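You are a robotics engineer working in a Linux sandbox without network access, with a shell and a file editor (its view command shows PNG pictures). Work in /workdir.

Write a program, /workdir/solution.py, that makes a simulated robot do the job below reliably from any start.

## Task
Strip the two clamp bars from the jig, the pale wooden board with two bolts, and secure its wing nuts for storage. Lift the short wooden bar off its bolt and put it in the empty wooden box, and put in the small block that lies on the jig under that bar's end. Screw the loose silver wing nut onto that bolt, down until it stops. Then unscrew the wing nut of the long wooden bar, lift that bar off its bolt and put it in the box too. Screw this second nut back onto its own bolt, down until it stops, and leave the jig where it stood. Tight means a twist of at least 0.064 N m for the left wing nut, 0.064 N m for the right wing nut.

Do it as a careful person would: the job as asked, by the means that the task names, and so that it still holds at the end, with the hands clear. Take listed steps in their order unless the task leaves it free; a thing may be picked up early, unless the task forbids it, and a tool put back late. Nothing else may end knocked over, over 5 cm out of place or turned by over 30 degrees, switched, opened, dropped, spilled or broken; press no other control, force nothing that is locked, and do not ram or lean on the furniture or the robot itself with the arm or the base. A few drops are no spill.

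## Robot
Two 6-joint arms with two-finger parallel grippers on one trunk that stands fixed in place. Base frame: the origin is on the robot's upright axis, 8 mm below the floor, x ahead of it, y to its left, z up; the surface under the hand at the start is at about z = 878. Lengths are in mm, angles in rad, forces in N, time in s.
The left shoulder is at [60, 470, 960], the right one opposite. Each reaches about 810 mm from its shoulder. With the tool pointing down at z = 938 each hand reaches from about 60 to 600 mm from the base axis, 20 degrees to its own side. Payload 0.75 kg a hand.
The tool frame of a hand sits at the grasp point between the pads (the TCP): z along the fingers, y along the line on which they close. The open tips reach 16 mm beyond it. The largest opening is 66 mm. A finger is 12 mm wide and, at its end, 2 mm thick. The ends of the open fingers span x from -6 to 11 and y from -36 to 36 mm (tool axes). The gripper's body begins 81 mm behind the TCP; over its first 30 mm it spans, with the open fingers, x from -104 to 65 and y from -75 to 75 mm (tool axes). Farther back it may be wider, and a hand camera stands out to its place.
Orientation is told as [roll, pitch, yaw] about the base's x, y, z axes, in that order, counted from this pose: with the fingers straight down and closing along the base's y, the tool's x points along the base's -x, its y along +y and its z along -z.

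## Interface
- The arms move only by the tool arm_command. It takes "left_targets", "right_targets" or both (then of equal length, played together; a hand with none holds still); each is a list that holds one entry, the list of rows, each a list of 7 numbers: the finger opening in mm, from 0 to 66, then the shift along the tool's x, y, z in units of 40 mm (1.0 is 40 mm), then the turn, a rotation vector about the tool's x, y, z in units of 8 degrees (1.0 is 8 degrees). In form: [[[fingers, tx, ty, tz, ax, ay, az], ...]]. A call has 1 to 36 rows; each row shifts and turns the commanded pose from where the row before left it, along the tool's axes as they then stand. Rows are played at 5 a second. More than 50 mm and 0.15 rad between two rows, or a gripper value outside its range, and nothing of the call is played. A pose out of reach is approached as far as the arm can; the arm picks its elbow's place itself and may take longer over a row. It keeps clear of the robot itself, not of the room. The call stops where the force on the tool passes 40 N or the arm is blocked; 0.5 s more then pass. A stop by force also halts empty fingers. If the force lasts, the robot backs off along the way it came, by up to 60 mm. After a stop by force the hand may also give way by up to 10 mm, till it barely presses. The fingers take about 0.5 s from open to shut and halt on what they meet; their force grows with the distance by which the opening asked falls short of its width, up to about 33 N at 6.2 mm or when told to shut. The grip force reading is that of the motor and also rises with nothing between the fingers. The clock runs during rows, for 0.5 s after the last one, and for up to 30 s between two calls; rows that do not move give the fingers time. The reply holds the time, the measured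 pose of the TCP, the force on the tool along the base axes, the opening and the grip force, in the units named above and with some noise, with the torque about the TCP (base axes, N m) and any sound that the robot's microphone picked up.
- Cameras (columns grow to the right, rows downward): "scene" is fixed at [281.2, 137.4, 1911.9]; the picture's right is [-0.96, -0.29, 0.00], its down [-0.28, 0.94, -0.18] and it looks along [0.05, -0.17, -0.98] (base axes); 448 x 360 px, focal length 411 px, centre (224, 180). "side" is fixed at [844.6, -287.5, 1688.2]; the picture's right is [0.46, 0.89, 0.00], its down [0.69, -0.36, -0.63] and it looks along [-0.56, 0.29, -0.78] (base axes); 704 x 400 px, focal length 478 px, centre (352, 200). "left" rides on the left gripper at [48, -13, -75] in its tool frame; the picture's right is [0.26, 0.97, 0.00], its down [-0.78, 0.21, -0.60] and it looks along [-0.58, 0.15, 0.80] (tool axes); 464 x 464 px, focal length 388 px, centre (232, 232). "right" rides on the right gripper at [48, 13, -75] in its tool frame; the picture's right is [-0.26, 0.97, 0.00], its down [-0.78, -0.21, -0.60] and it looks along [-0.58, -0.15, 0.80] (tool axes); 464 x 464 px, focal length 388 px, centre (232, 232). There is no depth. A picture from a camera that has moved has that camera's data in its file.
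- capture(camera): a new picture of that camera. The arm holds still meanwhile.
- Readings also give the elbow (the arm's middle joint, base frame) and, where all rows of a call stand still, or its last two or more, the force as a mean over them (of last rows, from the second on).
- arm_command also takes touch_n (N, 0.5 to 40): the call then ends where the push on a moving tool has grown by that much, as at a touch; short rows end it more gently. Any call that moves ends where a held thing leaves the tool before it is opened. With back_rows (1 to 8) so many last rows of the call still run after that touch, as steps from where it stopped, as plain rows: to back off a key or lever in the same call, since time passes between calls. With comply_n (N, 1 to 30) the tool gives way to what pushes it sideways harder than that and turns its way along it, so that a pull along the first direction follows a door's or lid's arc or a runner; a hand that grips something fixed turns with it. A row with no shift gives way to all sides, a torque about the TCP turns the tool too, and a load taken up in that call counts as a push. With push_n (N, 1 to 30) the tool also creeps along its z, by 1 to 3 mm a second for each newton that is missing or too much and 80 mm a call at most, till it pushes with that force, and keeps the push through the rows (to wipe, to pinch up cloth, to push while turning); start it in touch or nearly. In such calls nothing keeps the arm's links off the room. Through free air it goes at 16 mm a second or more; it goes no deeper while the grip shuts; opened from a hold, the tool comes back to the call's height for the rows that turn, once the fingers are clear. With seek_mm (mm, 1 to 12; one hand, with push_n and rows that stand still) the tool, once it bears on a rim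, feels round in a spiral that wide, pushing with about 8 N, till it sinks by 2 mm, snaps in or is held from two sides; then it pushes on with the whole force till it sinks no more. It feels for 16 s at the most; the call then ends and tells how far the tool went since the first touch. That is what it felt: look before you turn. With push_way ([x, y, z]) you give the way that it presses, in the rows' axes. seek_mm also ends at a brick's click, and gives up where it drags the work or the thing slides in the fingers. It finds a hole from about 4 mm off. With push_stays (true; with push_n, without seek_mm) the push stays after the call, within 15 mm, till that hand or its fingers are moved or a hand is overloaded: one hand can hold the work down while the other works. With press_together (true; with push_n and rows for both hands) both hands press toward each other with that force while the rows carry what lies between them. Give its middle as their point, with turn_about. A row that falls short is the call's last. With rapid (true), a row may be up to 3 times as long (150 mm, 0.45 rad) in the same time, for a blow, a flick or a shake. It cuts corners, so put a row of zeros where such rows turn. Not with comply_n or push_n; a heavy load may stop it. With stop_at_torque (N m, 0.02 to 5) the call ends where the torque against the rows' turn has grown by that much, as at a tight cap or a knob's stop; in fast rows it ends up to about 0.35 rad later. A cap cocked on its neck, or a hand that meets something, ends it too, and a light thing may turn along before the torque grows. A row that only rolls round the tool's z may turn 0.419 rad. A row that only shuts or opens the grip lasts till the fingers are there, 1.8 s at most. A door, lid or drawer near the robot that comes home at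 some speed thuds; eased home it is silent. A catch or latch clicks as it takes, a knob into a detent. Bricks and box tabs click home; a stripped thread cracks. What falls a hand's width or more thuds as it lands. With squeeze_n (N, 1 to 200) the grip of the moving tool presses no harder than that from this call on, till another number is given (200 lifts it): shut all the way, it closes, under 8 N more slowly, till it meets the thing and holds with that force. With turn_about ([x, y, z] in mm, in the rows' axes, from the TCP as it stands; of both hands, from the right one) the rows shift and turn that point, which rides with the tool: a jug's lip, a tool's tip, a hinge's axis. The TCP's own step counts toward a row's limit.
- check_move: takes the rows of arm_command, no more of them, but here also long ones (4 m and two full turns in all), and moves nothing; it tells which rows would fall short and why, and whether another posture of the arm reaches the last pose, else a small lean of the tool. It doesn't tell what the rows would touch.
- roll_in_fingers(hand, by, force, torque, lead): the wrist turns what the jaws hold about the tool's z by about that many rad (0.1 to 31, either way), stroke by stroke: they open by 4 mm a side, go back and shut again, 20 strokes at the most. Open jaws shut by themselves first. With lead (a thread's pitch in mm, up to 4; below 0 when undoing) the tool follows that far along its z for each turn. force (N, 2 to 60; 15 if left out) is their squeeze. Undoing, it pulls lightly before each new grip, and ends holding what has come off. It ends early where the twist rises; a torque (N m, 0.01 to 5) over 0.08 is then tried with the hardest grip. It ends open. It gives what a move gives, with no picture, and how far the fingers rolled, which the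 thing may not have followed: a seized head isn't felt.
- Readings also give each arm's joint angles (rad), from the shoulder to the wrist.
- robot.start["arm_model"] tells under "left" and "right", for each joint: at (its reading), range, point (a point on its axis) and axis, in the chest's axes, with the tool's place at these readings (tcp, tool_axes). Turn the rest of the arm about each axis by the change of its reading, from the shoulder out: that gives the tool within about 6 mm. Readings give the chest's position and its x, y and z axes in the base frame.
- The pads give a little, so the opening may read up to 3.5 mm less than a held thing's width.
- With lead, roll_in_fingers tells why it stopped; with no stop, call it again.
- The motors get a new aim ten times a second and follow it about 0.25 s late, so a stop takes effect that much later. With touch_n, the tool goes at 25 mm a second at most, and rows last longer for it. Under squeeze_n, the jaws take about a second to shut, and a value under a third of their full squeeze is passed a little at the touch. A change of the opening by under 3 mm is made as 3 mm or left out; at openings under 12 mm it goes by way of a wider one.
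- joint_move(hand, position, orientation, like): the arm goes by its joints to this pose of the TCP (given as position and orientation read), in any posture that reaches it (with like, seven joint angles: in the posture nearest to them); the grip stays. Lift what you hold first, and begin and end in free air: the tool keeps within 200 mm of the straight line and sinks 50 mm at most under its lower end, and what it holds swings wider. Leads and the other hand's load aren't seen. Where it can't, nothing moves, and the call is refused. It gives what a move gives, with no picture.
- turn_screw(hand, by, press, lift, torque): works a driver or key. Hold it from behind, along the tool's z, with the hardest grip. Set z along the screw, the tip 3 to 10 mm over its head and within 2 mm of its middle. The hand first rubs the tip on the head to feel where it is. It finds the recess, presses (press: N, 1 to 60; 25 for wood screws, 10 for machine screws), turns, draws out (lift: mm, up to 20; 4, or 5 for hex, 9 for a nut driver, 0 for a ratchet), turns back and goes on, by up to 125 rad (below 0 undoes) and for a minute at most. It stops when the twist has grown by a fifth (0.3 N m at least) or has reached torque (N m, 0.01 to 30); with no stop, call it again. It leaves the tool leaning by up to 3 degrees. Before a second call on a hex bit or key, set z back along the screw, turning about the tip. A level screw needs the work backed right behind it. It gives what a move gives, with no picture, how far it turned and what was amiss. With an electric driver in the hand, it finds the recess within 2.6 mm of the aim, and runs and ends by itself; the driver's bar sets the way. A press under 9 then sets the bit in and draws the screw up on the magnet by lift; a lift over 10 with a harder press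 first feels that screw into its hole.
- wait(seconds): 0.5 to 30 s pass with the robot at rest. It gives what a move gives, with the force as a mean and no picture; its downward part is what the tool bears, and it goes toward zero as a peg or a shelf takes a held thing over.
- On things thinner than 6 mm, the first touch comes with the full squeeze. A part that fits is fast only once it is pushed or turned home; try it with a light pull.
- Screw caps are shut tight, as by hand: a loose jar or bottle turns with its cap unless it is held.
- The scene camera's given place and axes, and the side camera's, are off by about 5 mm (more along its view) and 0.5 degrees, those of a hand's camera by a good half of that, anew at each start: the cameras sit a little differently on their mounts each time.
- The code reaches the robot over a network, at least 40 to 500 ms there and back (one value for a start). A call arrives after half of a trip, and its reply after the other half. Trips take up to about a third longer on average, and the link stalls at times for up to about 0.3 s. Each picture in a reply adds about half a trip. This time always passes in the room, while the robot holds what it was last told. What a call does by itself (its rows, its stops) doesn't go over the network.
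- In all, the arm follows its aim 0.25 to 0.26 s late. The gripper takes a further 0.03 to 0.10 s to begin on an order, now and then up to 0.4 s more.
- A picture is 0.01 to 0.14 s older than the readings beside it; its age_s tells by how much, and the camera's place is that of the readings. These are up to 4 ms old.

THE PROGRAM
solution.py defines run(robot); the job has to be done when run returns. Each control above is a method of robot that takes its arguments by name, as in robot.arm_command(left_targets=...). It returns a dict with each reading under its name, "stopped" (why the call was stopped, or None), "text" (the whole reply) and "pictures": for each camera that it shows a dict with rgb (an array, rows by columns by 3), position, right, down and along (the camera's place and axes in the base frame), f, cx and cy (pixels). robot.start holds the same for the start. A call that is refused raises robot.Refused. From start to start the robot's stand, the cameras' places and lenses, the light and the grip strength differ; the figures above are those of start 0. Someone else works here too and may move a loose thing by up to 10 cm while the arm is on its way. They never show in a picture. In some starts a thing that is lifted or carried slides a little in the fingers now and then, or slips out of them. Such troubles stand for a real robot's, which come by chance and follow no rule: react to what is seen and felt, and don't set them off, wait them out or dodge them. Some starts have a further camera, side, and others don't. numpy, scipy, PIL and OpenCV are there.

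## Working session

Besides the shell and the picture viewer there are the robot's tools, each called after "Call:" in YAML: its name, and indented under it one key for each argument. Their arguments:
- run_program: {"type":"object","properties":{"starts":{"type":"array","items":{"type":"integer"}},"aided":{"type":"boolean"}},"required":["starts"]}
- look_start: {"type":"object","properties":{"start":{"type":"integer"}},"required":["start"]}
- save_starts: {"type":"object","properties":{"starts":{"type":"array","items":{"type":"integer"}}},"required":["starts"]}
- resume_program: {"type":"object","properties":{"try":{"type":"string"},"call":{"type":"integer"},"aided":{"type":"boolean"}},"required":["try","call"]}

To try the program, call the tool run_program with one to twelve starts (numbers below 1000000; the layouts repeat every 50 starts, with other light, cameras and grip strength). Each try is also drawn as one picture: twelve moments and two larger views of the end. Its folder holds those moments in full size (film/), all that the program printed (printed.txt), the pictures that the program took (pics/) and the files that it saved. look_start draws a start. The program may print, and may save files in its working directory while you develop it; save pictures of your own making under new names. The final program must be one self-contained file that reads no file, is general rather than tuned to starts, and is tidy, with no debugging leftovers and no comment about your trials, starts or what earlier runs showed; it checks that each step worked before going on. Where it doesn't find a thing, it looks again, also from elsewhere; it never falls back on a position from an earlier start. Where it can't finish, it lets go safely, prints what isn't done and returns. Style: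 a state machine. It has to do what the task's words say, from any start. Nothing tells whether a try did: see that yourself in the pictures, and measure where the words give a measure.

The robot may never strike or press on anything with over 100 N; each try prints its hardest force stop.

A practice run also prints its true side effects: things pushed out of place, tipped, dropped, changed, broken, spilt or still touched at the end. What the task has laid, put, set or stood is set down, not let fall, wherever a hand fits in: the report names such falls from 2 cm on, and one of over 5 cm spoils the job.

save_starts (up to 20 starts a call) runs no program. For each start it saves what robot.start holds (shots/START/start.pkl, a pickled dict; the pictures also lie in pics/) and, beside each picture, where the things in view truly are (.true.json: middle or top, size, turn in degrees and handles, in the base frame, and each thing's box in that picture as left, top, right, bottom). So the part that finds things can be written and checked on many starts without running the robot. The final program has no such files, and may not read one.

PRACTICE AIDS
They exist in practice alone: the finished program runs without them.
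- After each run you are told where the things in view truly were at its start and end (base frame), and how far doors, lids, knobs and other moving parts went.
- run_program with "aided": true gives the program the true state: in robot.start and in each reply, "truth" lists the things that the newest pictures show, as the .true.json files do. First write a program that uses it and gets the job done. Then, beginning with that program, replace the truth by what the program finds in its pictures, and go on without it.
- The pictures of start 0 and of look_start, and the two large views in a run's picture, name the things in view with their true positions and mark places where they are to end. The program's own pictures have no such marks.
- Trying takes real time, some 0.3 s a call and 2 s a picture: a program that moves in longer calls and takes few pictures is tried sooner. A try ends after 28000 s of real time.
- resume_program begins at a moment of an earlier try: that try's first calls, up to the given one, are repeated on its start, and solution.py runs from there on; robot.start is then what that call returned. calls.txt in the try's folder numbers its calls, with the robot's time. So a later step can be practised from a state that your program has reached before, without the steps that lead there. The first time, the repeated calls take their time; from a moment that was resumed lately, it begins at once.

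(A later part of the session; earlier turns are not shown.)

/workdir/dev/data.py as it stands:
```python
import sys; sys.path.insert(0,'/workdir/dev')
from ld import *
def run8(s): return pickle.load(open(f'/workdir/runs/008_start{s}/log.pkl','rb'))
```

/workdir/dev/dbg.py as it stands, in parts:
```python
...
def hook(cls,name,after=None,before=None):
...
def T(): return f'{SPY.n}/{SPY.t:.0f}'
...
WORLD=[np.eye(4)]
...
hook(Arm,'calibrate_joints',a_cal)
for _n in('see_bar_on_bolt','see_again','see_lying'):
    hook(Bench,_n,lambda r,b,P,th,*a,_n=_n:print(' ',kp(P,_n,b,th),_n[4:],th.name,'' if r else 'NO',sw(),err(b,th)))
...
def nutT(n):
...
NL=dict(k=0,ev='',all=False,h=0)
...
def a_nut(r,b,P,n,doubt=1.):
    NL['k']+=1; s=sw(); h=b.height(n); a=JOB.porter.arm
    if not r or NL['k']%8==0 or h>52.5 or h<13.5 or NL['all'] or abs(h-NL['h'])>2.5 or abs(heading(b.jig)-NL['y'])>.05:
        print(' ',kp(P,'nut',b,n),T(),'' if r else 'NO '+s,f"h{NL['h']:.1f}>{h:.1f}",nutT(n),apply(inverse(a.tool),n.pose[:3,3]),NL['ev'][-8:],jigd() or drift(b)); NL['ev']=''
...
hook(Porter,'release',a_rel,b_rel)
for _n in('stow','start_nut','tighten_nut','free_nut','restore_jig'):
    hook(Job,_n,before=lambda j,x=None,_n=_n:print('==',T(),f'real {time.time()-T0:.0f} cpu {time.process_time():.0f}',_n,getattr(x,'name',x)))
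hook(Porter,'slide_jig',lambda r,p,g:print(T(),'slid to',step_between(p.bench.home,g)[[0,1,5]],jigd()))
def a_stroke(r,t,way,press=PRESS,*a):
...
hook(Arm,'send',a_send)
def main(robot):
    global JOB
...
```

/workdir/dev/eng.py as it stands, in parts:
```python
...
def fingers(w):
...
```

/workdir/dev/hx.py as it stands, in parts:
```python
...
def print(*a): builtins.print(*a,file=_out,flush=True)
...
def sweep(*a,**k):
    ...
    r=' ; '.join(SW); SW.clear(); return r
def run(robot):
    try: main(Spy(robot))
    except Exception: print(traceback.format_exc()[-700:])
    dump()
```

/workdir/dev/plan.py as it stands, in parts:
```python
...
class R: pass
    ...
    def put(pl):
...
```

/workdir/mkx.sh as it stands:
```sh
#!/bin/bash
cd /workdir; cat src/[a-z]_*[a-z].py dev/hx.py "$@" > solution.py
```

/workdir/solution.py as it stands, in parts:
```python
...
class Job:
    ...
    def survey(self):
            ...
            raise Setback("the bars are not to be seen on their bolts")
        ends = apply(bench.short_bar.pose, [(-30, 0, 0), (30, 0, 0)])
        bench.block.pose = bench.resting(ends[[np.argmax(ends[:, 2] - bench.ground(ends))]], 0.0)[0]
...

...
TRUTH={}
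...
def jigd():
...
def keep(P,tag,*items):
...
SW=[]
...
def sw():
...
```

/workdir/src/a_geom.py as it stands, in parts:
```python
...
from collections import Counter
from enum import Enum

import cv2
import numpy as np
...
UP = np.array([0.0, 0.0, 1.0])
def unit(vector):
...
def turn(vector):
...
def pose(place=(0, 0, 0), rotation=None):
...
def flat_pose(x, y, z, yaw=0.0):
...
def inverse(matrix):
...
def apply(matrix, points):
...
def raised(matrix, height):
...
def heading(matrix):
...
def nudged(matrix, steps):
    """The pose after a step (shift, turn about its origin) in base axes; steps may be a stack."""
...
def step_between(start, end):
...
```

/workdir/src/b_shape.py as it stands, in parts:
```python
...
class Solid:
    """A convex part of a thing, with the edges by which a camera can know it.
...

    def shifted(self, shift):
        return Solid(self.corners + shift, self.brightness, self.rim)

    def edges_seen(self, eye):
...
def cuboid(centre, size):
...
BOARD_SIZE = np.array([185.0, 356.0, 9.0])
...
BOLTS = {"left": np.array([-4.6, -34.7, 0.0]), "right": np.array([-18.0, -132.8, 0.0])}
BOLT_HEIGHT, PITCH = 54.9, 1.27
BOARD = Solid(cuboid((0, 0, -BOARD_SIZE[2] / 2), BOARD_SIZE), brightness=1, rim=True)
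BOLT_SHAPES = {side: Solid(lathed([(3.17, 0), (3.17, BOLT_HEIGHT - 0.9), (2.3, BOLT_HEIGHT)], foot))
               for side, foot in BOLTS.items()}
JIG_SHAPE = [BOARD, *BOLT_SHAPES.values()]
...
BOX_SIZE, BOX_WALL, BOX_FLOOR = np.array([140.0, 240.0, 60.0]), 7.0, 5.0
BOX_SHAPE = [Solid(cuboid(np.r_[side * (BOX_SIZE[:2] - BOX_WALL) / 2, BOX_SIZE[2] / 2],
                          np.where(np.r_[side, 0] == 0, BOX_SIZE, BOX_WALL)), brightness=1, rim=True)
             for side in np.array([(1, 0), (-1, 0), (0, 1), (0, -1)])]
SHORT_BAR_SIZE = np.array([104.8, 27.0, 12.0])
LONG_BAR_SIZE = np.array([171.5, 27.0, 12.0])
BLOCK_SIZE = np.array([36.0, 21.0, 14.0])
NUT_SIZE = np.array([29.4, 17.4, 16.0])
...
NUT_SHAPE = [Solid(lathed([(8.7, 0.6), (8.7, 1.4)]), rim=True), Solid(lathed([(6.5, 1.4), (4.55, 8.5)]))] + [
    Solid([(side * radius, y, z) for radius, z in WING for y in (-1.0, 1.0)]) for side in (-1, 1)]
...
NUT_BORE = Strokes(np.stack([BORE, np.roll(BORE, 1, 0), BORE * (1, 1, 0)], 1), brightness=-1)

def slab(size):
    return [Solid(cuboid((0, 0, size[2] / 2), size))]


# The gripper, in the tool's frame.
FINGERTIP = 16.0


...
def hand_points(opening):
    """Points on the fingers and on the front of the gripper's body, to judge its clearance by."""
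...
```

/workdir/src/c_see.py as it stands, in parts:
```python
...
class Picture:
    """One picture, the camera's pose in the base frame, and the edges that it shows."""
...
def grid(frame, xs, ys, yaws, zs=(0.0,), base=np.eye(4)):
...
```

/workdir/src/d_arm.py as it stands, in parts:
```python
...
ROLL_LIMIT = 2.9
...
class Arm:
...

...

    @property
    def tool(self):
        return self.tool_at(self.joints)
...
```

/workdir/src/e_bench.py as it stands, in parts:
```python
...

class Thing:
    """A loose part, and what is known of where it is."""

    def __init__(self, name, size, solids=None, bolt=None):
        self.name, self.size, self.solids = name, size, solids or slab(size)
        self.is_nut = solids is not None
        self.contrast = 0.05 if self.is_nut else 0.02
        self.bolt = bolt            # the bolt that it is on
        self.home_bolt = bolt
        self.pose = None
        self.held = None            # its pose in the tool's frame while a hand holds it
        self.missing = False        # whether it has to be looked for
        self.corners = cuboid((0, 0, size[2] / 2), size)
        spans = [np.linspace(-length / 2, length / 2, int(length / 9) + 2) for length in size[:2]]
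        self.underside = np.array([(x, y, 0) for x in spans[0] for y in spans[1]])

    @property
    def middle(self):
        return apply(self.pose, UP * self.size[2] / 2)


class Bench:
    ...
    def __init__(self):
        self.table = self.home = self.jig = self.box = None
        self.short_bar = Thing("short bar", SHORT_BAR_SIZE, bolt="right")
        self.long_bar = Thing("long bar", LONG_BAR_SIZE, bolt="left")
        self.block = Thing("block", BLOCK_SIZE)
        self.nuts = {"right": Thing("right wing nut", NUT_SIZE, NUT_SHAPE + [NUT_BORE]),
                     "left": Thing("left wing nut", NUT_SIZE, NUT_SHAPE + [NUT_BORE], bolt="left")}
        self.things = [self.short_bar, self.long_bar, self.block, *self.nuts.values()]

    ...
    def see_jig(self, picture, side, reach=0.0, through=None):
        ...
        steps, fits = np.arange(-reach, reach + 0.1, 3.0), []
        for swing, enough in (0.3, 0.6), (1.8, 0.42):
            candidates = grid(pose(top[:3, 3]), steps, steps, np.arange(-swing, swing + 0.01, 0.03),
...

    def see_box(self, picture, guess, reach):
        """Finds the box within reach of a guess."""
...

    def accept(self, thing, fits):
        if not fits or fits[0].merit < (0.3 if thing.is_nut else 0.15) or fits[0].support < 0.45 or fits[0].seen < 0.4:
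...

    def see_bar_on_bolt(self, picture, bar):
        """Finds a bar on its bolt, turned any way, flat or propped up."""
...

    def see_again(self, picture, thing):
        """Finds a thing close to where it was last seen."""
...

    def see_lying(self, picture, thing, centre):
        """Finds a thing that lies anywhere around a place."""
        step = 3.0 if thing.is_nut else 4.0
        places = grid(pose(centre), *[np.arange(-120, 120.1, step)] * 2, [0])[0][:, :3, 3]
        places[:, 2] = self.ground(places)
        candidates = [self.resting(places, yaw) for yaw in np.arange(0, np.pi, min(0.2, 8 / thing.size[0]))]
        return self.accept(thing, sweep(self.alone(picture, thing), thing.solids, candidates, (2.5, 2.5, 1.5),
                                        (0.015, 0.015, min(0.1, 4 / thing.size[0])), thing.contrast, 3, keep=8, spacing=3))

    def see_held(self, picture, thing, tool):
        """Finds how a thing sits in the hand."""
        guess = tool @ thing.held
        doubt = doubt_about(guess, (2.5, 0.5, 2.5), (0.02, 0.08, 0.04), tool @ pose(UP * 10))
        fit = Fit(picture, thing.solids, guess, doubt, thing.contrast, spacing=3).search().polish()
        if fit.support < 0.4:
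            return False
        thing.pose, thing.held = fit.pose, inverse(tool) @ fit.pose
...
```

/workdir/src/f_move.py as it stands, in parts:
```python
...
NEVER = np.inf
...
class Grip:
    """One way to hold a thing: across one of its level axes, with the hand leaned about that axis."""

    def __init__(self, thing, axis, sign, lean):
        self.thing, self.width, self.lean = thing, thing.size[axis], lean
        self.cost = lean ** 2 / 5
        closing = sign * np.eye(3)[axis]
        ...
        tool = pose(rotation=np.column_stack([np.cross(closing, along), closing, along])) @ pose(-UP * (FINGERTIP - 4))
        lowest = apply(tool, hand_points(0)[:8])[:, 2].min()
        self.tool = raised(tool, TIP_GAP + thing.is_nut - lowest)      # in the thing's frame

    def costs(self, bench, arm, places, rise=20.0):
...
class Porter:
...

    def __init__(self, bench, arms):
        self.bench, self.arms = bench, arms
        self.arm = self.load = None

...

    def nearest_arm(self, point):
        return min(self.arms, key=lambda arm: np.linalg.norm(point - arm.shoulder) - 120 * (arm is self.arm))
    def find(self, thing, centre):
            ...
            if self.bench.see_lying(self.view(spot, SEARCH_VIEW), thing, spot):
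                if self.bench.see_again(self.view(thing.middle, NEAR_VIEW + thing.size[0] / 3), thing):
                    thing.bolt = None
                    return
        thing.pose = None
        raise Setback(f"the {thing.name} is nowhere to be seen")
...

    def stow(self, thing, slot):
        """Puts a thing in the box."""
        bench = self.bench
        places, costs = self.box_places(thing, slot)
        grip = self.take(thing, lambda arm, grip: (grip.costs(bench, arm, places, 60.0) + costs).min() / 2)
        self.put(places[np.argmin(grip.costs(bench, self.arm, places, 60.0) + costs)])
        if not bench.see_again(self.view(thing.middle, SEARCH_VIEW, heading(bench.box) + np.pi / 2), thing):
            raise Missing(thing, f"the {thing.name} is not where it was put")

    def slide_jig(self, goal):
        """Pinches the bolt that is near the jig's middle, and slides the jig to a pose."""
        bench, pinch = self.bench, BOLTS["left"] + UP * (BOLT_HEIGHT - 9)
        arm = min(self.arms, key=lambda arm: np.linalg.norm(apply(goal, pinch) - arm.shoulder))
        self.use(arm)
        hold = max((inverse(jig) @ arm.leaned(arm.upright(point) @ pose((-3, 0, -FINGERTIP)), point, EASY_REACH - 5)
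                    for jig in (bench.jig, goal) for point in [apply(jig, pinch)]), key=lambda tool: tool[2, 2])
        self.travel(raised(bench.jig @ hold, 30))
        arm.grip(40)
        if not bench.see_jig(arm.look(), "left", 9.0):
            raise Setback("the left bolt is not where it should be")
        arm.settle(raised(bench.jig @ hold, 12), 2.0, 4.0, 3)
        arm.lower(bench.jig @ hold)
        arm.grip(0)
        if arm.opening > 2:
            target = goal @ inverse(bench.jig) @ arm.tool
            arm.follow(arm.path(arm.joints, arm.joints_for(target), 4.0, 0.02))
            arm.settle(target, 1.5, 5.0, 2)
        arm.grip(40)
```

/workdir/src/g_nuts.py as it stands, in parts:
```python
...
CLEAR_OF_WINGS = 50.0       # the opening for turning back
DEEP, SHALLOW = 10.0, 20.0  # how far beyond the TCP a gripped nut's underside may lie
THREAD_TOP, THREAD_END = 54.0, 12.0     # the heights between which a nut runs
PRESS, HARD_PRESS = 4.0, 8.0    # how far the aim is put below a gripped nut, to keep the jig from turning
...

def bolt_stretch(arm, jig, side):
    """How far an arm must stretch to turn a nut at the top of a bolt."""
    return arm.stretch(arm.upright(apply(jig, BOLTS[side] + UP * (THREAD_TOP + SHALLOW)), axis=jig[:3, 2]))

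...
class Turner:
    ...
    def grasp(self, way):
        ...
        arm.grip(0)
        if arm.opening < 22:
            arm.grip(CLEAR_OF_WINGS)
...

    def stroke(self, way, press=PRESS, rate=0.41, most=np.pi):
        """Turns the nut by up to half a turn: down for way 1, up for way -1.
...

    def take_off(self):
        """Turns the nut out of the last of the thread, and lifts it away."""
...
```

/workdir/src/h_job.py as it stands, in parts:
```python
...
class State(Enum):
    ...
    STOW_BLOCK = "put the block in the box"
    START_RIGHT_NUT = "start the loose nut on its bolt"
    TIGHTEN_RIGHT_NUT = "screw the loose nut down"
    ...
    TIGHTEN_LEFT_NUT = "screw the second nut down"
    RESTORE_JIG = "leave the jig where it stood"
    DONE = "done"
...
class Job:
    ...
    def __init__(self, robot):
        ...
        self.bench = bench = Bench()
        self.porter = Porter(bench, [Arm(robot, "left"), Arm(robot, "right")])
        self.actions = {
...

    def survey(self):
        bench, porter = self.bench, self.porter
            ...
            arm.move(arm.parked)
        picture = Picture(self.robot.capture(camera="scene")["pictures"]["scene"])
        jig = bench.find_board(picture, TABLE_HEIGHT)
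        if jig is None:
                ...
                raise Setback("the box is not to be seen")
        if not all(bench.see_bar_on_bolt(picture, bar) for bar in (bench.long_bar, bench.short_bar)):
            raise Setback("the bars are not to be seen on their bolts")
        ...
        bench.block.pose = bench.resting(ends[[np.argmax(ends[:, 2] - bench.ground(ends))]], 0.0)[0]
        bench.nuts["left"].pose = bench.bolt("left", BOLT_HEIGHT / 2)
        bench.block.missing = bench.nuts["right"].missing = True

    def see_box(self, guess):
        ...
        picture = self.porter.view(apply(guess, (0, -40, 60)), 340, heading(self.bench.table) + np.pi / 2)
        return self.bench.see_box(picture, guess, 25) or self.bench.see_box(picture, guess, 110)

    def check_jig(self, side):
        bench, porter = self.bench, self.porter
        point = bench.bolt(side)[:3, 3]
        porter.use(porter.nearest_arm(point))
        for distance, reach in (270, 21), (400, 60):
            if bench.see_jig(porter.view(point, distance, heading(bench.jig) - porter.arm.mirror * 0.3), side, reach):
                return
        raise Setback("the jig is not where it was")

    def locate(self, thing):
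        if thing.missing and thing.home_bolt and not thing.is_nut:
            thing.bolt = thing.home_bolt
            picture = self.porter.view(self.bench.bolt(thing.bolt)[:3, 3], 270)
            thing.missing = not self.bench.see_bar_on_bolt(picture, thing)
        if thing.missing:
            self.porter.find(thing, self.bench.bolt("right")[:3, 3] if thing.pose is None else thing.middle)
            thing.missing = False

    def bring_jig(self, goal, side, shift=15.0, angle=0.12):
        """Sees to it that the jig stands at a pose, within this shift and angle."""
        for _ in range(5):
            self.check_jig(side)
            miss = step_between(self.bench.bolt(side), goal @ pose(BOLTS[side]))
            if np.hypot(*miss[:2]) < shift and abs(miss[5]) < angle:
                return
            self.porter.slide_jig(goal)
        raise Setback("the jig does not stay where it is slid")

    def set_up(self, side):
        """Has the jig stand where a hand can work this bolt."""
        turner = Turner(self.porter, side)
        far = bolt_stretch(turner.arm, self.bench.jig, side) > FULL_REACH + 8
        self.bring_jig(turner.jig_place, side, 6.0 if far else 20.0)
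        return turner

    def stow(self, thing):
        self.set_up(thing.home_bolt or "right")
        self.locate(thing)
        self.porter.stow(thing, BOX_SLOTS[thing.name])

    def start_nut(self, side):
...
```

View /tmp/a.png

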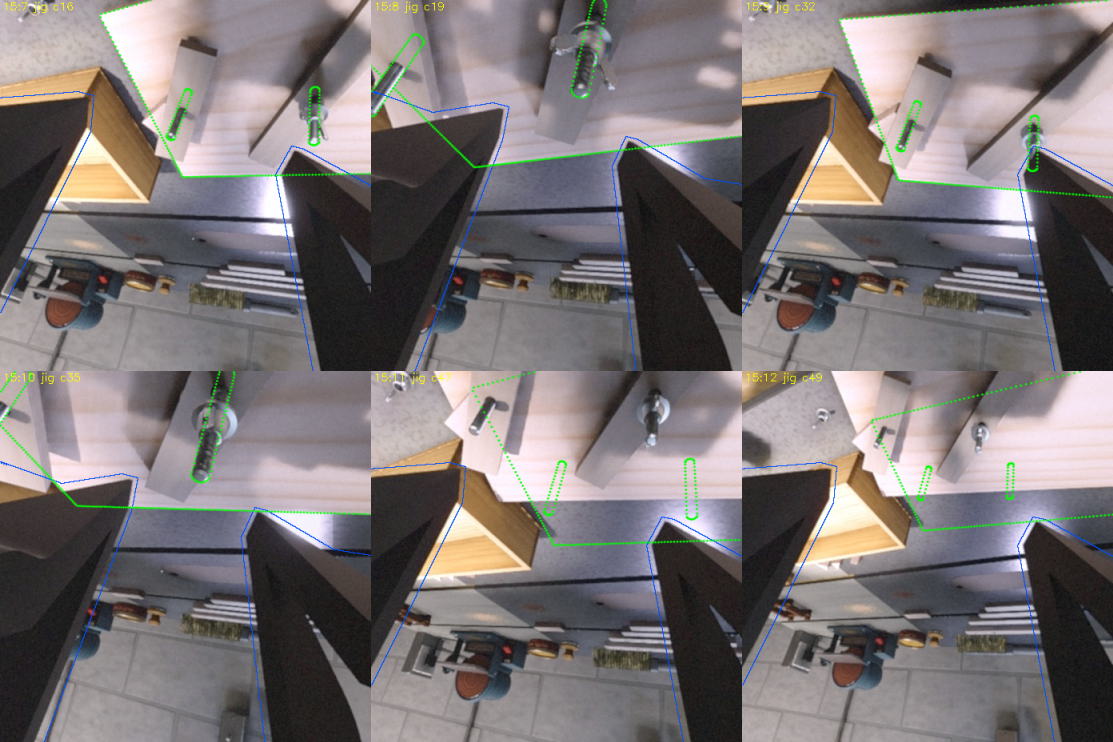

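```bash
cd /workdir; cp -r src /tmp/src_019; python - <<'EOF'
import re
def sub(f,a,b,n=1):
    s=open(f'src/{f}.py').read(); assert s.count(a)>=1,(f,a); open(f'src/{f}.py','w').write(s.replace(a,b) if n==0 else s.replace(a,b,n))
def cut(f,a,z,b):
    s=open(f'src/{f}.py').read(); i=s.index(a); j=len(s) if z is None else s.index(z,i); open(f'src/{f}.py','w').write(s[:i]+b+s[j:])
open('/workdir/dev/ed.py','w').write('''
def sub(f,a,b,n=1):
    f=f'/workdir/src/{f}.py' if '/' not in f else '/workdir/'+f
    s=open(f).read(); assert s.count(a)>=1,(f,a); assert n==0 or s.count(a)==1,(f,a,'many'); open(f,'w').write(s.replace(a,b))
def cut(f,a,z,b):
    f=f'/workdir/src/{f}.py' if '/' not in f else '/workdir/'+f
    s=open(f).read(); i=s.index(a); j=len(s) if z is None else s.index(z,i+1); open(f,'w').write(s[:i]+b+s[j:])
''')

# ---- shapes
sub('b_shape','''    def shifted(self, shift):
        return Solid(self.corners + shift, self.brightness, self.rim)
''','''    def shifted(self, shift):
        return Solid(self.corners + shift, self.brightness, self.rim)
''')
cut('b_shape','\n\ndef slab(size):','\n\n# The gripper, in','''TOPPLED = pose((0, -8.0, 8.3), turn([-np.radians(118), 0, 0]))      # a nut that rests on its rim and its wings
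NUT_FACES = [(NUT_SIZE, NUT_SHAPE + [NUT_BORE]),
             (np.array([29.4, 22.0, 16.0]), [Solid(apply(TOPPLED, part.corners)) for part in NUT_SHAPE])]


def slab_faces(size):
    """The size and shape of a slab as it lies flat, and as it stands on its edge."""
    return [(sides, [Solid(cuboid((0, 0, sides[2] / 2), sides))]) for sides in (size, size[[0, 2, 1]])]
''')

# ---- bench
cut('e_bench','class Thing:','    @property\n    def middle','''class Thing:
    """A loose part, and what is known of where it is."""

    def __init__(self, name, faces, home_bolt=None):
        self.name, self.faces, self.home_bolt = name, faces, home_bolt
        self.is_nut = faces is NUT_FACES
        self.contrast = 0.05 if self.is_nut else 0.02
        self.pose = None
        self.bolt = None            # the bolt that it is on
        self.held = None            # its pose in the tool's frame while a hand holds it
        self.missing = False        # whether it has to be looked for
        self.lay(0)

    def lay(self, face):
        """Takes it to rest on this one of its faces."""
        self.face, (self.size, self.solids) = face, self.faces[face]
        self.corners = cuboid((0, 0, self.size[2] / 2), self.size)
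        spans = [np.linspace(-length / 2, length / 2, int(length / 9) + 2) for length in self.size[:2]]
        self.underside = np.array([(x, y, 0) for x in spans[0] for y in spans[1]])

''')
cut('e_bench','        self.table = self.home = self.jig = self.box = None','        self.things =','''        self.table = self.home = self.jig = self.box = None
        self.box_from_above = None      # the box's pose as the scene camera has it
        self.short_bar = Thing("short bar", slab_faces(SHORT_BAR_SIZE), "right")
        self.long_bar = Thing("long bar", slab_faces(LONG_BAR_SIZE), "left")
        self.block = Thing("block", slab_faces(BLOCK_SIZE))
        self.nuts = {side: Thing(side + " wing nut", NUT_FACES, side) for side in BOLTS}
''')
cut('e_bench','    def see_box(self, picture, guess, reach):','    def accept(','''    def box_near(self, picture, guess, reach):
        steps, twist = np.arange(-reach, reach + 0.1, 5.0), min(0.006 * reach, 0.7)
        candidates = grid(flat_pose(*guess[:2, 3], self.table[2, 3], heading(guess)), steps, steps,
                          np.arange(-twist, twist + 0.01, 0.04))
        return sweep(picture, BOX_SHAPE, candidates, (3, 3, 3), (0.01, 0.01, 0.025), 0.06, 5, keep=5)

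    def place_box(self, box):
        for thing in self.lying():
            if self.box is not None and self.over_box(thing.middle):
                thing.pose = box @ inverse(self.box) @ thing.pose
        self.box = box

    def see_box(self, picture, guess, reach):
        """Finds the box within reach of a guess."""
        fits = self.box_near(picture, guess, reach)
        if not fits or fits[0].support < 0.45 or fits[0].seen < 0.3:
            return False
        self.place_box(fits[0].pose)
        return True

    def box_moved(self, overview):
        """Follows the box in a picture of the scene camera. Tells whether it has moved."""
        before, after = (self.box_near(overview, self.box_from_above, reach) for reach in (0, 110))
        if not before or not after or after[0].merit < max(before[0].merit + 0.06, 0.2):
            return False
        step = step_between(self.box_from_above, after[0].pose) * (1, 1, 0, 0, 0, 1)
        self.box_from_above = after[0].pose
        self.place_box(nudged(self.box, step))
        return True

    def in_box(self, thing):
        corners = apply(thing.pose, thing.corners)
        return self.over_box(corners).all() and corners[:, 2].max() < self.box[2, 3] + BOX_SIZE[2]

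''')
cut('e_bench','    def see_bar_on_bolt(','    def see_again(','''    def see_on_bolt(self, picture, thing):
        """Finds a nut anywhere along its bolt, or a bar on it, turned any way, flat or propped up."""
        thing.bolt, foot = thing.home_bolt, self.bolt(thing.home_bolt)
        thing.lay(0)
        if thing.is_nut:
            found = self.see_nut_along(picture, thing, np.arange(THREAD_END - 4, THREAD_TOP + 2, 1.0))
        else:
            candidates = [grid(foot @ flat_pose(0, 0, 0, yaw), [-4, 0, 4], [0], [0], [0, 5, 10, 15])[0]
                          for yaw in np.arange(0, np.pi, 0.03)]
            fits = sweep(self.alone(picture, thing), thing.solids, candidates, (2, 0.6, 2), (0.04, 0.06, 0.02),
                         thing.contrast, 3, [(self.jig, JIG_SHAPE[1:])])
            found = self.accept(thing, [fit for fit in fits if abs(apply(inverse(fit.pose), foot[:3, 3])[1]) < 5])
        if not found:
            thing.bolt = None
        return found

''')
cut('e_bench','    def see_lying(','    def see_held(','''    def see_lying(self, picture, thing, centre):
        """Finds a thing that lies anywhere around a place, on any of its faces."""
        step = 3.0 if thing.is_nut else 4.0
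        places = grid(pose(centre), *[np.arange(-120, 120.1, step)] * 2, [0])[0][:, :3, 3]
        places[:, 2] = self.ground(places)
        picture, found = self.alone(picture, thing), []
        for face, (size, solids) in enumerate(thing.faces):
            yaws = np.arange(0, 2 * np.pi if thing.is_nut and face else np.pi, min(0.2, 8 / size[0]))
            fits = sweep(picture, solids, [self.resting(places, yaw) for yaw in yaws], (2.5, 2.5, 1.5),
                         (0.015, 0.015, min(0.1, 4 / size[0])), thing.contrast, 3, keep=8, spacing=3)
            found += [(fit.merit - 0.04 * face, face, fit) for fit in fits[:1]]
        _, face, fit = max(found, key=lambda entry: entry[0], default=(0, 0, None))
        thing.lay(face)
        return bool(found) and self.accept(thing, [fit])

''')
sub('b_shape','BOLT_HEIGHT, PITCH = 54.9, 1.27\n','BOLT_HEIGHT, PITCH = 54.9, 1.27\nTHREAD_TOP, THREAD_END = 54.0, 27.5     # the heights between which a nut runs\n')
sub('e_bench','for swing, enough in (0.3, 0.6), (1.8, 0.42):','for swing, enough in (0.3, 0.6), (1.8, 0.42 if reach < 10 else 0.55):')

# ---- nuts
cut('g_nuts','THREAD_TOP, THREAD_END =','\n\ndef bolt_stretch','''PRESS, HARD_PRESS = 4.0, 7.0    # how far the aim is put below a gripped nut, to keep the jig from turning
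TIGHT, TWIST_NOISE = 0.064, 0.04    # N m
''')
cut('g_nuts','    def stroke(self','    def take_off(','''    def let_go(self, way, start, press):
        """Opens after a turn that began at this spin, and winds back for the next."""
        arm, angle = self.arm, self.arm.spin - start
        self.nut.pose = self.nut.pose @ flat_pose(0, 0, -angle * PITCH / (2 * np.pi), -angle)
        arm.send([arm.dip_row(0 if arm.reply["stopped"] else -press, CLEAR_OF_WINGS)]
                 + (arm.roll_rows(-way * np.pi, CLEAR_OF_WINGS) if way * arm.spin > np.pi - ROLL_LIMIT else []))

    def stroke(self, way, press=PRESS, rate=0.41, most=np.pi):
        """Turns the nut by up to half a turn: down for way 1, up for way -1. Tells whether that went smoothly."""
        arm = self.arm
        if not self.grasp(way):
            return False
        start = arm.spin
        angle = way * min(most, np.pi if way * start < SPIN - np.pi else np.pi / 2 - way * start)
        stopped = (arm.send([arm.dip_row(press, 0)])
                   or arm.send(arm.roll_rows(angle, 0, angle * PITCH / (2 * np.pi), rate)))
        smooth = not stopped and arm.opening > HOLDS_TIPS
        self.let_go(way, start, press)
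        return smooth

    def run_to(self, goal, way):
        """Spins the nut along the free part of the thread, until it has passed a height."""
        heights = [self.height]
        while way * (self.height - goal) > 0:
            self.centre(16 - 2 * way)
            if self.stroke(way) and way * (self.height - goal) > PITCH / 2:
                self.stroke(way)
            self.look()
            heights.append(self.height)
            if len(heights) > 8 and way * (heights[-9] - self.height) < 2 * PITCH:
                raise Setback(f"the {self.nut.name} does not follow the thread")

    def feel(self, opening):
        """Turns the hand a short step clockwise, and tells the twist against it."""
        self.arm.send(self.arm.roll_rows(0.25, opening))
        return -self.arm.twist

    def tighten(self):
        """Turns the nut on in short steps, until the twist that it takes shows that it is tight."""
        arm, twists, tight = self.arm, [], False
        idle = np.mean([self.feel(CLEAR_OF_WINGS) for _ in range(10)])
        for _ in range(12):
            self.centre(17, 14)
            if self.grasp(1):
                start = arm.spin
                arm.send([arm.dip_row(PRESS, 0)])
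                while not tight and arm.opening > HOLDS_TIPS and arm.spin < min(start + 2.9, SPIN - 0.2):
                    twists.append(self.feel(0) - idle)
                    tight = any(np.mean(twists[-count:]) > TIGHT + TWIST_NOISE / np.sqrt(count)
                                for count in range(5, len(twists) + 1))
                arm.grip(CLEAR_OF_WINGS)
                self.let_go(1, start, PRESS)
            self.look()
            if tight:
                return
        raise Setback(f"the {self.nut.name} does not come to a stop")

    def loosen(self):
        """Breaks the nut free, slowly and while pressing the jig down."""
        for _ in range(2):
            self.centre(17, 14)
            self.stroke(-1, HARD_PRESS, 0.1, 0.7)
            self.look()

''')
sub('g_nuts','if arm.opening < 22:','if arm.opening < HOLDS_TIPS:')
sub('g_nuts','DEEP, SHALLOW =','HOLDS_TIPS = 22.0           # the least opening with both wing tips between the fingers\nDEEP, SHALLOW =')

# ---- moving
sub('f_move','''        lowest = apply(tool, hand_points(0)[:8])[:, 2].min()
        self.tool = raised(tool, TIP_GAP + thing.is_nut - lowest)      # in the thing's frame
''','''        lowest = min(apply(tool, hand_points(0)[:8]), key=lambda point: point[2])
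        if thing.is_nut and thing.face:
            self.tool = pose(-lowest * (0, 1, 1)) @ tool
        else:
            self.tool = raised(tool, TIP_GAP + thing.is_nut - lowest[2])
''')
sub('f_move','''    """One way to hold a thing: across one of its level axes, with the hand leaned about that axis."""
''','''    """One way to hold a thing: across one of its level axes, with the hand leaned about that axis.

    tool is the hand's pose in the thing's frame. For a toppled nut the fingertips go right down to the ground.
    """
''')
sub('f_move','''                if self.bench.see_again(self.view(thing.middle, NEAR_VIEW + thing.size[0] / 3), thing):
                    thing.bolt = None
                    return
''','''                if self.bench.see_again(self.view(thing.middle, NEAR_VIEW + thing.size[0] / 3), thing):
                    return
''')
sub('f_move','''    def __init__(self, bench, arms):
        self.bench, self.arms = bench, arms
''','''    def __init__(self, robot, bench):
        self.robot, self.bench = robot, bench
        self.arms = [Arm(robot, "left"), Arm(robot, "right")]
''')
sub('f_move','''    def nearest_arm(self''','''    def overview(self, camera="scene"):
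        return Picture(self.robot.capture(camera=camera)["pictures"][camera])

    def nearest_arm(self''')
cut('f_move','    def stow(self, thing, slot):',None,'''    def stow(self, thing, slot):
        """Puts a thing in the box."""
        bench = self.bench

        def best_place(arm, grip):
            costs = grip.costs(bench, arm, places, 60.0) + cramped
            return costs.min(), places[np.argmin(costs)]

        places, cramped = self.box_places(thing, slot)
        grip = self.take(thing, lambda arm, grip: best_place(arm, grip)[0] / 2)
        self.travel(raised(best_place(self.arm, grip)[1] @ grip.tool, BOX_SIZE[2] + CLEARANCE))
        if bench.box_moved(self.overview()):
            places, cramped = self.box_places(thing, slot)
        cost, place = best_place(self.arm, grip)
        if cost == NEVER:
            raise Setback("the box has been moved out of this hand's reach")
        self.put(place)
        picture = self.view(thing.middle, SEARCH_VIEW, heading(bench.box) + np.pi / 2)
        if not bench.see_again(picture, thing) or not bench.in_box(thing):
            raise Missing(thing, f"the {thing.name} is not where it was put")

    def stand_up(self, nut):
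        """Takes a toppled nut with the hand leaned one way, and lets it settle with the hand leaned the other."""
        bench, rim = self.bench, apply(TOPPLED, (0, NUT_SIZE[1] / 2, 1))
        places, cramped = free_places(bench, nut)
        roomy = bench.over_board(places[:, :3, 3], 45)
        places = places[roomy] @ pose(rim + UP, turn([np.radians(72), 0, 0])) @ pose(-rim)

        def costs(arm, grip):
            return grip.costs(bench, arm, places) + cramped[roomy] if grip.tool[1, 2] < -0.4 else np.array([NEVER])

        grip = self.take(nut, lambda arm, grip: costs(arm, grip).min())
        self.put(places[np.argmin(costs(self.arm, grip))])
        self.find(nut, nut.middle)
        if nut.face:
            raise Setback(f"the {nut.name} fell back on its side")

    def drag_jig(self, side, shift):
        """Pinches the top of a bolt and drags the jig by it."""
        bench, shift = self.bench, shift * (1, 1, 0)
        pinch = bench.bolt(side, BOLT_HEIGHT - (8 if bench.nuts[side].bolt else 13))
        ends = [pinch[:3, 3], pinch[:3, 3] + shift]
        arm = min(self.arms, key=lambda arm: np.linalg.norm(ends - arm.shoulder, axis=1).max())
        self.use(arm)
        far = max(ends, key=lambda end: np.linalg.norm(end - arm.shoulder))
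        tool = arm.leaned(arm.upright(far) @ pose((-3, 0, -FINGERTIP)), far, EASY_REACH - 15)
        hold = inverse(bench.jig) @ pose(ends[0] - far) @ tool
        self.travel(raised(bench.jig @ hold, 30))
        arm.grip(44)
        if not bench.see_jig(arm.look(), side, 9.0):
            raise Setback(f"the {side} bolt is not where it should be")
        arm.settle(raised(bench.jig @ hold, 12), 2.0, 4.0, 3)
        arm.lower(bench.jig @ hold)
        arm.grip(0)
        if 2 < arm.opening < 9:
            target = pose(shift) @ arm.tool
            arm.move(target, pace=4.0)
            arm.settle(target, 2.0, 5.0, 2)
            bench.place_jig(pose(shift) @ bench.jig)
        arm.grip(44)

    def swing_jig(self, angle):
        """Turns the jig about its right end, by pushing its left end along with the shut fingers."""
        bench, arm, way = self.bench, self.arms[0], np.sign(angle)
        pivot, edge = apply(bench.jig, [(0, -150, 0), (way * BOARD_SIZE[0] / 2, 140, -BOARD_SIZE[2] + 2 - 3 * (way > 0))])
        push = -way * unit(bench.jig[:3, 0] * (1, 1, 0))
        self.use(arm)
        start, end = (arm.leaned(pose(tip, turn(UP * heading(bench.jig)) @ TOOL_DOWN) @ pose((-3, 0, -FINGERTIP)), tip,
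                                 EASY_REACH - 15)
                      for tip in (edge - 22 * push, edge + (290 * abs(angle) - 6) * push))
        self.travel(raised(start, 30))
        arm.grip(0)
        arm.settle(raised(start, 15), 3.0, 5.0, 2)
        arm.lower(start, 3.0)
        arm.move(end, pace=4.0)
        arm.move(pose(10 * (UP - push)) @ arm.tool, pace=8.0)
        bench.place_jig(pose(pivot, turn(UP * angle)) @ pose(-pivot) @ bench.jig)
''')

# ---- job
cut('h_job','    START_RIGHT_NUT =','    RESTORE_JIG =','''    SCREW_RIGHT_NUT = "screw the loose nut down"
    FREE_LEFT_NUT = "unscrew the long bar's nut"
    STOW_LONG_BAR = "put the long bar in the box"
    SCREW_LEFT_NUT = "screw the second nut back down"
''')
cut('h_job','        self.porter = Porter(bench','    def survey(','''        self.porter = Porter(robot, bench)
        self.cameras = cycle(name for name in ("scene", "side", "left") if name in robot.start["pictures"])
        self.actions = {
            State.SURVEY: self.survey,
            State.STOW_SHORT_BAR: lambda: self.stow(bench.short_bar),
            State.STOW_BLOCK: lambda: self.stow(bench.block),
            State.SCREW_RIGHT_NUT: lambda: self.screw_down("right"),
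            State.FREE_LEFT_NUT: lambda: self.unscrew("left"),
            State.STOW_LONG_BAR: lambda: self.stow(bench.long_bar),
            State.SCREW_LEFT_NUT: lambda: self.screw_down("left"),
            State.RESTORE_JIG: self.restore_jig,
        }

    def run(self):
        state, setbacks = State.SURVEY, Counter()
        while state is not State.DONE and setbacks[state] < TRIES:
            if self.attempt(self.actions[state], state.value):
                state = state.following
            else:
                setbacks[state] += 1
        self.attempt(lambda: self.porter.use(None), "clear the hands")
        while state is not State.DONE:
            print("not done:", state.value)
            state = state.following

    def attempt(self, action, purpose):
        """Sets down whatever a hand still holds, and then acts. Tells whether that worked."""
        try:
            if self.porter.load:
                self.porter.set_aside()
            action()
        except (Setback, self.robot.Refused) as trouble:
            print(f"setback while trying to {purpose}: {trouble}")
            if isinstance(trouble, Missing):
                trouble.thing.missing = True
            return False
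        return True

''')
sub('h_job','''        picture = Picture(self.robot.capture(camera="scene")["pictures"]["scene"])
''','''        picture = porter.overview(next(self.cameras))
''')
sub('h_job','''        if not all(bench.see_bar_on_bolt(picture, bar) for''','''        if not all(bench.see_on_bolt(picture, bar) for''')
sub('h_job','''        bench.nuts["left"].pose = bench.bolt("left", BOLT_HEIGHT / 2)
''','''        bench.nuts["left"].bolt, bench.nuts["left"].pose = "left", bench.bolt("left", THREAD_END)
''')
sub('h_job','''        return self.bench.see_box(picture, guess, 25) or''','''        self.bench.box_from_above = guess
        return self.bench.see_box(picture, guess, 25) or''')
cut('h_job','    def check_jig(','\n\ndef run(robot)','''    def check_jig(self, side):
        bench, porter = self.bench, self.porter
        point = bench.bolt(side)[:3, 3]
        porter.use(porter.nearest_arm(point))
        for distance, reach in (270, 24), (400, 60), (430, 111):
            if bench.see_jig(porter.view(point, distance, heading(bench.jig) - porter.arm.mirror * 0.3), side, reach):
                return
        raise Setback("the jig is not where it was")

    def locate(self, thing):
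        """Looks for a thing that is missing, first on its bolt."""
        bench, porter = self.bench, self.porter
        if thing.missing and thing.home_bolt and thing.pose is not None:
            point = bench.bolt(thing.home_bolt, THREAD_END)[:3, 3]
            picture = porter.view(point, NEAR_VIEW + thing.size[0] / 2)
            thing.missing = not (bench.see_jig(picture, thing.home_bolt, 9.0) and bench.see_on_bolt(picture, thing))
        if thing.missing:
            thing.bolt = None
            porter.find(thing, bench.bolt("right")[:3, 3] if thing.pose is None else thing.middle)
            thing.missing = False

    def bring_jig(self, goal, side, shift, angle):
        """Sees to it that a bolt stands where it does with the jig at a pose, and that the jig is turned so."""
        bench = self.bench
        for attempt in range(7):
            self.check_jig(side)
            miss = step_between(bench.bolt(side), goal @ pose(BOLTS[side]))
            leeway = 1.0 if attempt < 4 else 2.0
            if abs(miss[5]) > angle * leeway and abs(miss[5]) * 250 > np.hypot(*miss[:2]):
                self.porter.swing_jig(np.clip(miss[5], -0.25, 0.25))
            elif np.hypot(*miss[:2]) > shift * leeway:
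                self.porter.drag_jig(side, miss[:3])
            else:
                return
        raise Setback("the jig does not stay where it is slid")

    def set_up(self, side):
        """Has the jig stand where a hand can work this bolt."""
        self.bench.box_moved(self.porter.overview())
        turner = Turner(self.porter, side)
        far = bolt_stretch(turner.arm, self.bench.jig, side) > FULL_REACH + 8
        self.bring_jig(turner.jig_place, side, 6.0 if far else 20.0, 0.25)
        return turner

    def stow(self, thing):
        self.set_up(thing.home_bolt or "right")
        self.locate(thing)
        if not self.bench.in_box(thing):
            self.porter.stow(thing, BOX_SLOTS[thing.name])

    def screw_down(self, side):
        turner, nut = self.set_up(side), self.bench.nuts[side]
        self.locate(nut)
        if nut.face:
            self.porter.stand_up(nut)
        if nut.bolt:
            turner.approach()
        else:
            turner.put_on()
        turner.run_to(THREAD_END + 2, 1)
        turner.tighten()

    def unscrew(self, side):
        turner, nut = self.set_up(side), self.bench.nuts[side]
        self.locate(nut)
        if nut.bolt:
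            turner.approach()
            turner.loosen()
            turner.run_to(THREAD_TOP - 1, -1)
            turner.take_off()
            self.porter.set_aside()

    def restore_jig(self):
        self.bring_jig(self.bench.home, "left", 7.0, 0.05)
''')
sub('a_geom','from enum import Enum\n','from enum import Enum\nfrom itertools import cycle\n')
EOF
cd dev; cat eng.py plan.py | head -80
```

```text
import glob
for _f in ('a_geom','b_shape','c_see'): exec(open(f'/workdir/src/{_f}.py').read())
import sys,pickle,time; sys.path.insert(0,'/workdir/dev')
from data import *
from vis0 import truth,start
from kin import rpy2R,Kin,IDX
def nominal(side):
    s=1 if side=='right' else -1
    M=np.array([[-.2565*s,.9665,0],[-.7757,-.205*s,-.5968],[-.577,-.1535*s,.802]]).T
    U,_,V=np.linalg.svd(M); return pose([48,13.*s,-75],U@V)
_m,_cams=pickle.load(open('/workdir/dev/fingers.pkl','rb'))
def mount(s,side):
    c=_cams[f'{s}{side}']; return nudged(nominal(side),c)
def toolpose(st,side): return pose(st[side+'_position'],rpy2R(st[side+'_orientation']))
def fingers(w):
    out=[]
    for s in(-1,1):
        out.append(np.array([[x,s*(w/2+y),z] for x,y,z in [(-2.7,-1,17),(9,-1,17),(9,3.4,17),(-28,5.5,-55),(24,5.5,-55),(24,34,-55),(-28,34,-55)]]))
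        out.append(np.array([[x,s*(w/2+y),z] for x,y,z in [(14,10,-8),(28,4,-40),(30,40,-30),(0,40,-30)]]))
    return out
def handpic(p,s):
    side=p['cam']; T=toolpose(p['state'],side); P=Picture(p); P.camera=T@mount(s,side); P.tool=T; P.side=side; P.q=np.array(p['state'][side+'_joint angles'])[IDX]; P.s=s
    for f in fingers(p['state'][side+'_opening']): P.cover(apply(T,f))
    return P
def jigtruth(T):
    J=T['small parts jig']; d=np.array(T['kit box']['centre'])-J['centre']; yaw=np.arctan2(d[1],d[0])-np.arctan2(-330.06,23.41)
    R=Rot.from_euler('xyz',[0,np.radians(-4.6),yaw]).as_matrix()
    return pose(np.array(J['centre'])-R@[0,0,18.],R)
def armdoubt(P,obj,shift=6,ang=.04):
    piv=apply(P.tool,[0,0,-60]); D=np.zeros((6,6)); D[:3,:3]=np.eye(3)*shift
    for i,e in enumerate(np.eye(3)*ang): D[:3,3+i]=np.cross(e,obj[:3,3]-piv); D[3:,3+i]=e
    return D
def show(P,items,sc=1,gamma=.7,crop=None,text=None):
    im=(255*(P.rgb[...,::-1]/255.)**gamma).astype(np.uint8).copy(); 
    e=cv2.morphologyEx(P.covered,cv2.MORPH_GRADIENT,np.ones((2,2),np.uint8))>0; im[e]=(255,80,0)
    im=cv2.resize(im,None,fx=sc,fy=sc,interpolation=cv2.INTER_CUBIC)
    for it in items:
        T,solids=it[:2]; eye=apply(inverse(T),P.camera[:3,3]); o=Outline(solids,eye,4/sc*np.linalg.norm(eye)/P.focus)
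        for u in P.project(apply(T,o.points)):
            if abs(u).max()<2000: cv2.circle(im,tuple((((u+.5)*sc-.5)*16).astype(int)),12,it[2] if len(it)>2 else (0,255,0),-1,cv2.LINE_AA,4)
    if crop is not None:
        c,r=crop; u=(P.project(c)*sc).astype(int); r=int(r*sc); im=cv2.copyMakeBorder(im,r,r,r,r,0); u=np.clip(u,0,P.size*sc-1).astype(int); im=im[u[1]:u[1]+2*r,u[0]:u[0]+2*r].copy()
    if text: cv2.putText(im,text,(3,12),0,.45,(0,255,255),1)
    return im
from eng import *
for _f in ('d_arm','e_bench','f_move'): exec(open(f'/workdir/src/{_f}.py').read())
class R: pass
SL={'short bar':(17,-48),'block':(16,66),'long bar':(-17,18)}
def setup(s):
    r=R(); r.start=start(s); T=truth(s); b=Bench(); J=jigtruth(T)
    b.table=flat_pose(J[0,3],J[1,3],J[2,3]-16.8,heading(J)); b.jig=b.home=J; b.box=b.table@pose((23.5,-330,0))
    b.short_bar.pose=J@pose((-15.9,-133.8,19.3),Rot.from_euler('xyz',[-4.3,-7.1,-30.9],degrees=True).as_matrix())@pose((0,0,-6))
    b.long_bar.pose=J@flat_pose(-8.5,-32.3,0,np.radians(-36.2)); b.block.pose=J@flat_pose(-2.6,-159.4,0,np.radians(30))
    b.nuts['right'].pose=b.table@flat_pose(-107,-230,0,np.pi/2); b.nuts['left'].pose=b.bolt('left',27)
    return b,[Arm(r,k) for k in('left','right')]
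if __name__=='__main__':
  for s in map(int,sys.argv[1:]):
    b,A=setup(s); P=Porter(b,A); out=[]; t0=time.time()
    def pick(arm,grip): P.arm=arm; P.load=grip.thing; grip.thing.bolt=None; out.append(f'{arm.side[0]}{grip.lean:.0f}')
    def put(pl):
        P.load.pose=pl; l=inverse(b.jig)@pl
        if b.over_board(pl[:3,3]): out.append(f'({l[0,3]:.0f},{l[1,3]:.0f},{np.degrees(heading(l)):.0f})')
    P.pick,P.put=pick,put; P.view=lambda *a:None; b.see_again=lambda *a:True
    try:
        for th in(b.short_bar,b.block,b.nuts['right'],b.long_bar):
            out.append('|')
            if th.is_nut:
                best=min(A,key=lambda a:a.stretch(a.upright(b.bolt('right',76)[:3,3],0,b.jig[:3,2])))
                P.take(th,lambda arm,grip:0 if arm is best and grip.lean==0 else NEVER); th.pose=b.bolt('right'); b.nuts['left'].pose=None
            else: P.stow(th,SL[th.name])
    except Setback as e: out.append(str(e))
    print(s,' '.join(out),f'{time.time()-t0:.0f}s')
```

```bash
cd /workdir/dev; python - <<'EOF'
from ed import *
sub('h_job','''        self.bench.box_from_above = guess
''','')
sub('h_job','''        ends = apply(bench.short_bar.pose''','''        bench.box_from_above = bench.box
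        for fit in bench.box_near(porter.overview(), bench.box, 20)[:1]:
            bench.box_from_above = fit.pose
        ends = apply(bench.short_bar.pose''')
sub('dev/dbg.py',"('see_bar_on_bolt',","('see_on_bolt',")
sub('dev/dbg.py',"('stow','start_nut','tighten_nut','free_nut','restore_jig')","('stow','screw_down','unscrew','restore_jig')")
sub('dev/dbg.py',"h>52.5 or h<13.5","h>52.5 or h<28.3")
sub('dev/dbg.py',"NL['k']%8==0","NL['k']%16==0")
cut('dev/dbg.py',"hook(Porter,'slide_jig'","def main","""hook(Porter,'drag_jig',lambda r,p,s,d:print(T(),'dragged',p.arm.side,s,d,NL.pop('trail')),lambda *a:NL.update(trail=[]))
hook(Porter,'swing_jig',lambda r,p,a:print(T(),'swung',f'{np.degrees(a):.0f}',NL.pop('trail')),lambda *a:NL.update(trail=[]))
hook(Porter,'stand_up',before=lambda p,n:print(T(),'stand up'))
def a_send(r,a,rows,**k):
    if 'trail' in NL: NL['trail'].append(f'{a.opening:.0f}:{jigd()[4:]}' if jigd()!=NL.get('jd') else '.'); NL['jd']=jigd()
hook(Arm,'send',a_send)
hook(Turner,'stroke',lambda r,t,*a:r or print('   rough stroke',T(),f'{t.height:.1f}'))
TW=[]
hook(Turner,'feel',lambda r,t,o:TW.append(f'{100*r:.0f}'))
hook(Turner,'tighten',lambda r,t:print('   TIGHT',T(),nutT(t.nut),f'h{t.height:.1f}',' '.join(TW[:10]),'|',len(TW)-10,' '.join(TW[-12:])),lambda t:TW.clear())
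def a_bm(r,b,P):
    s=sw(); e=apply(WORLD[0]@b.box,(0,0,30))-TRUTH['kit box']['centre'] if TRUTH else np.zeros(3)
    if r or np.linalg.norm(e)>8: print(' ',keep(P,'moved',(b.box_from_above,'box')),'BOX MOVED',r,s,e)
hook(Bench,'box_moved',a_bm,lambda *a:SW.clear())
""")
EOF
cd ..; ./mkx.sh dev/dbg.py; python -c "import solution"; python -m pyflakes solution.py 2>/dev/null | head
```

```text
(no output)
```

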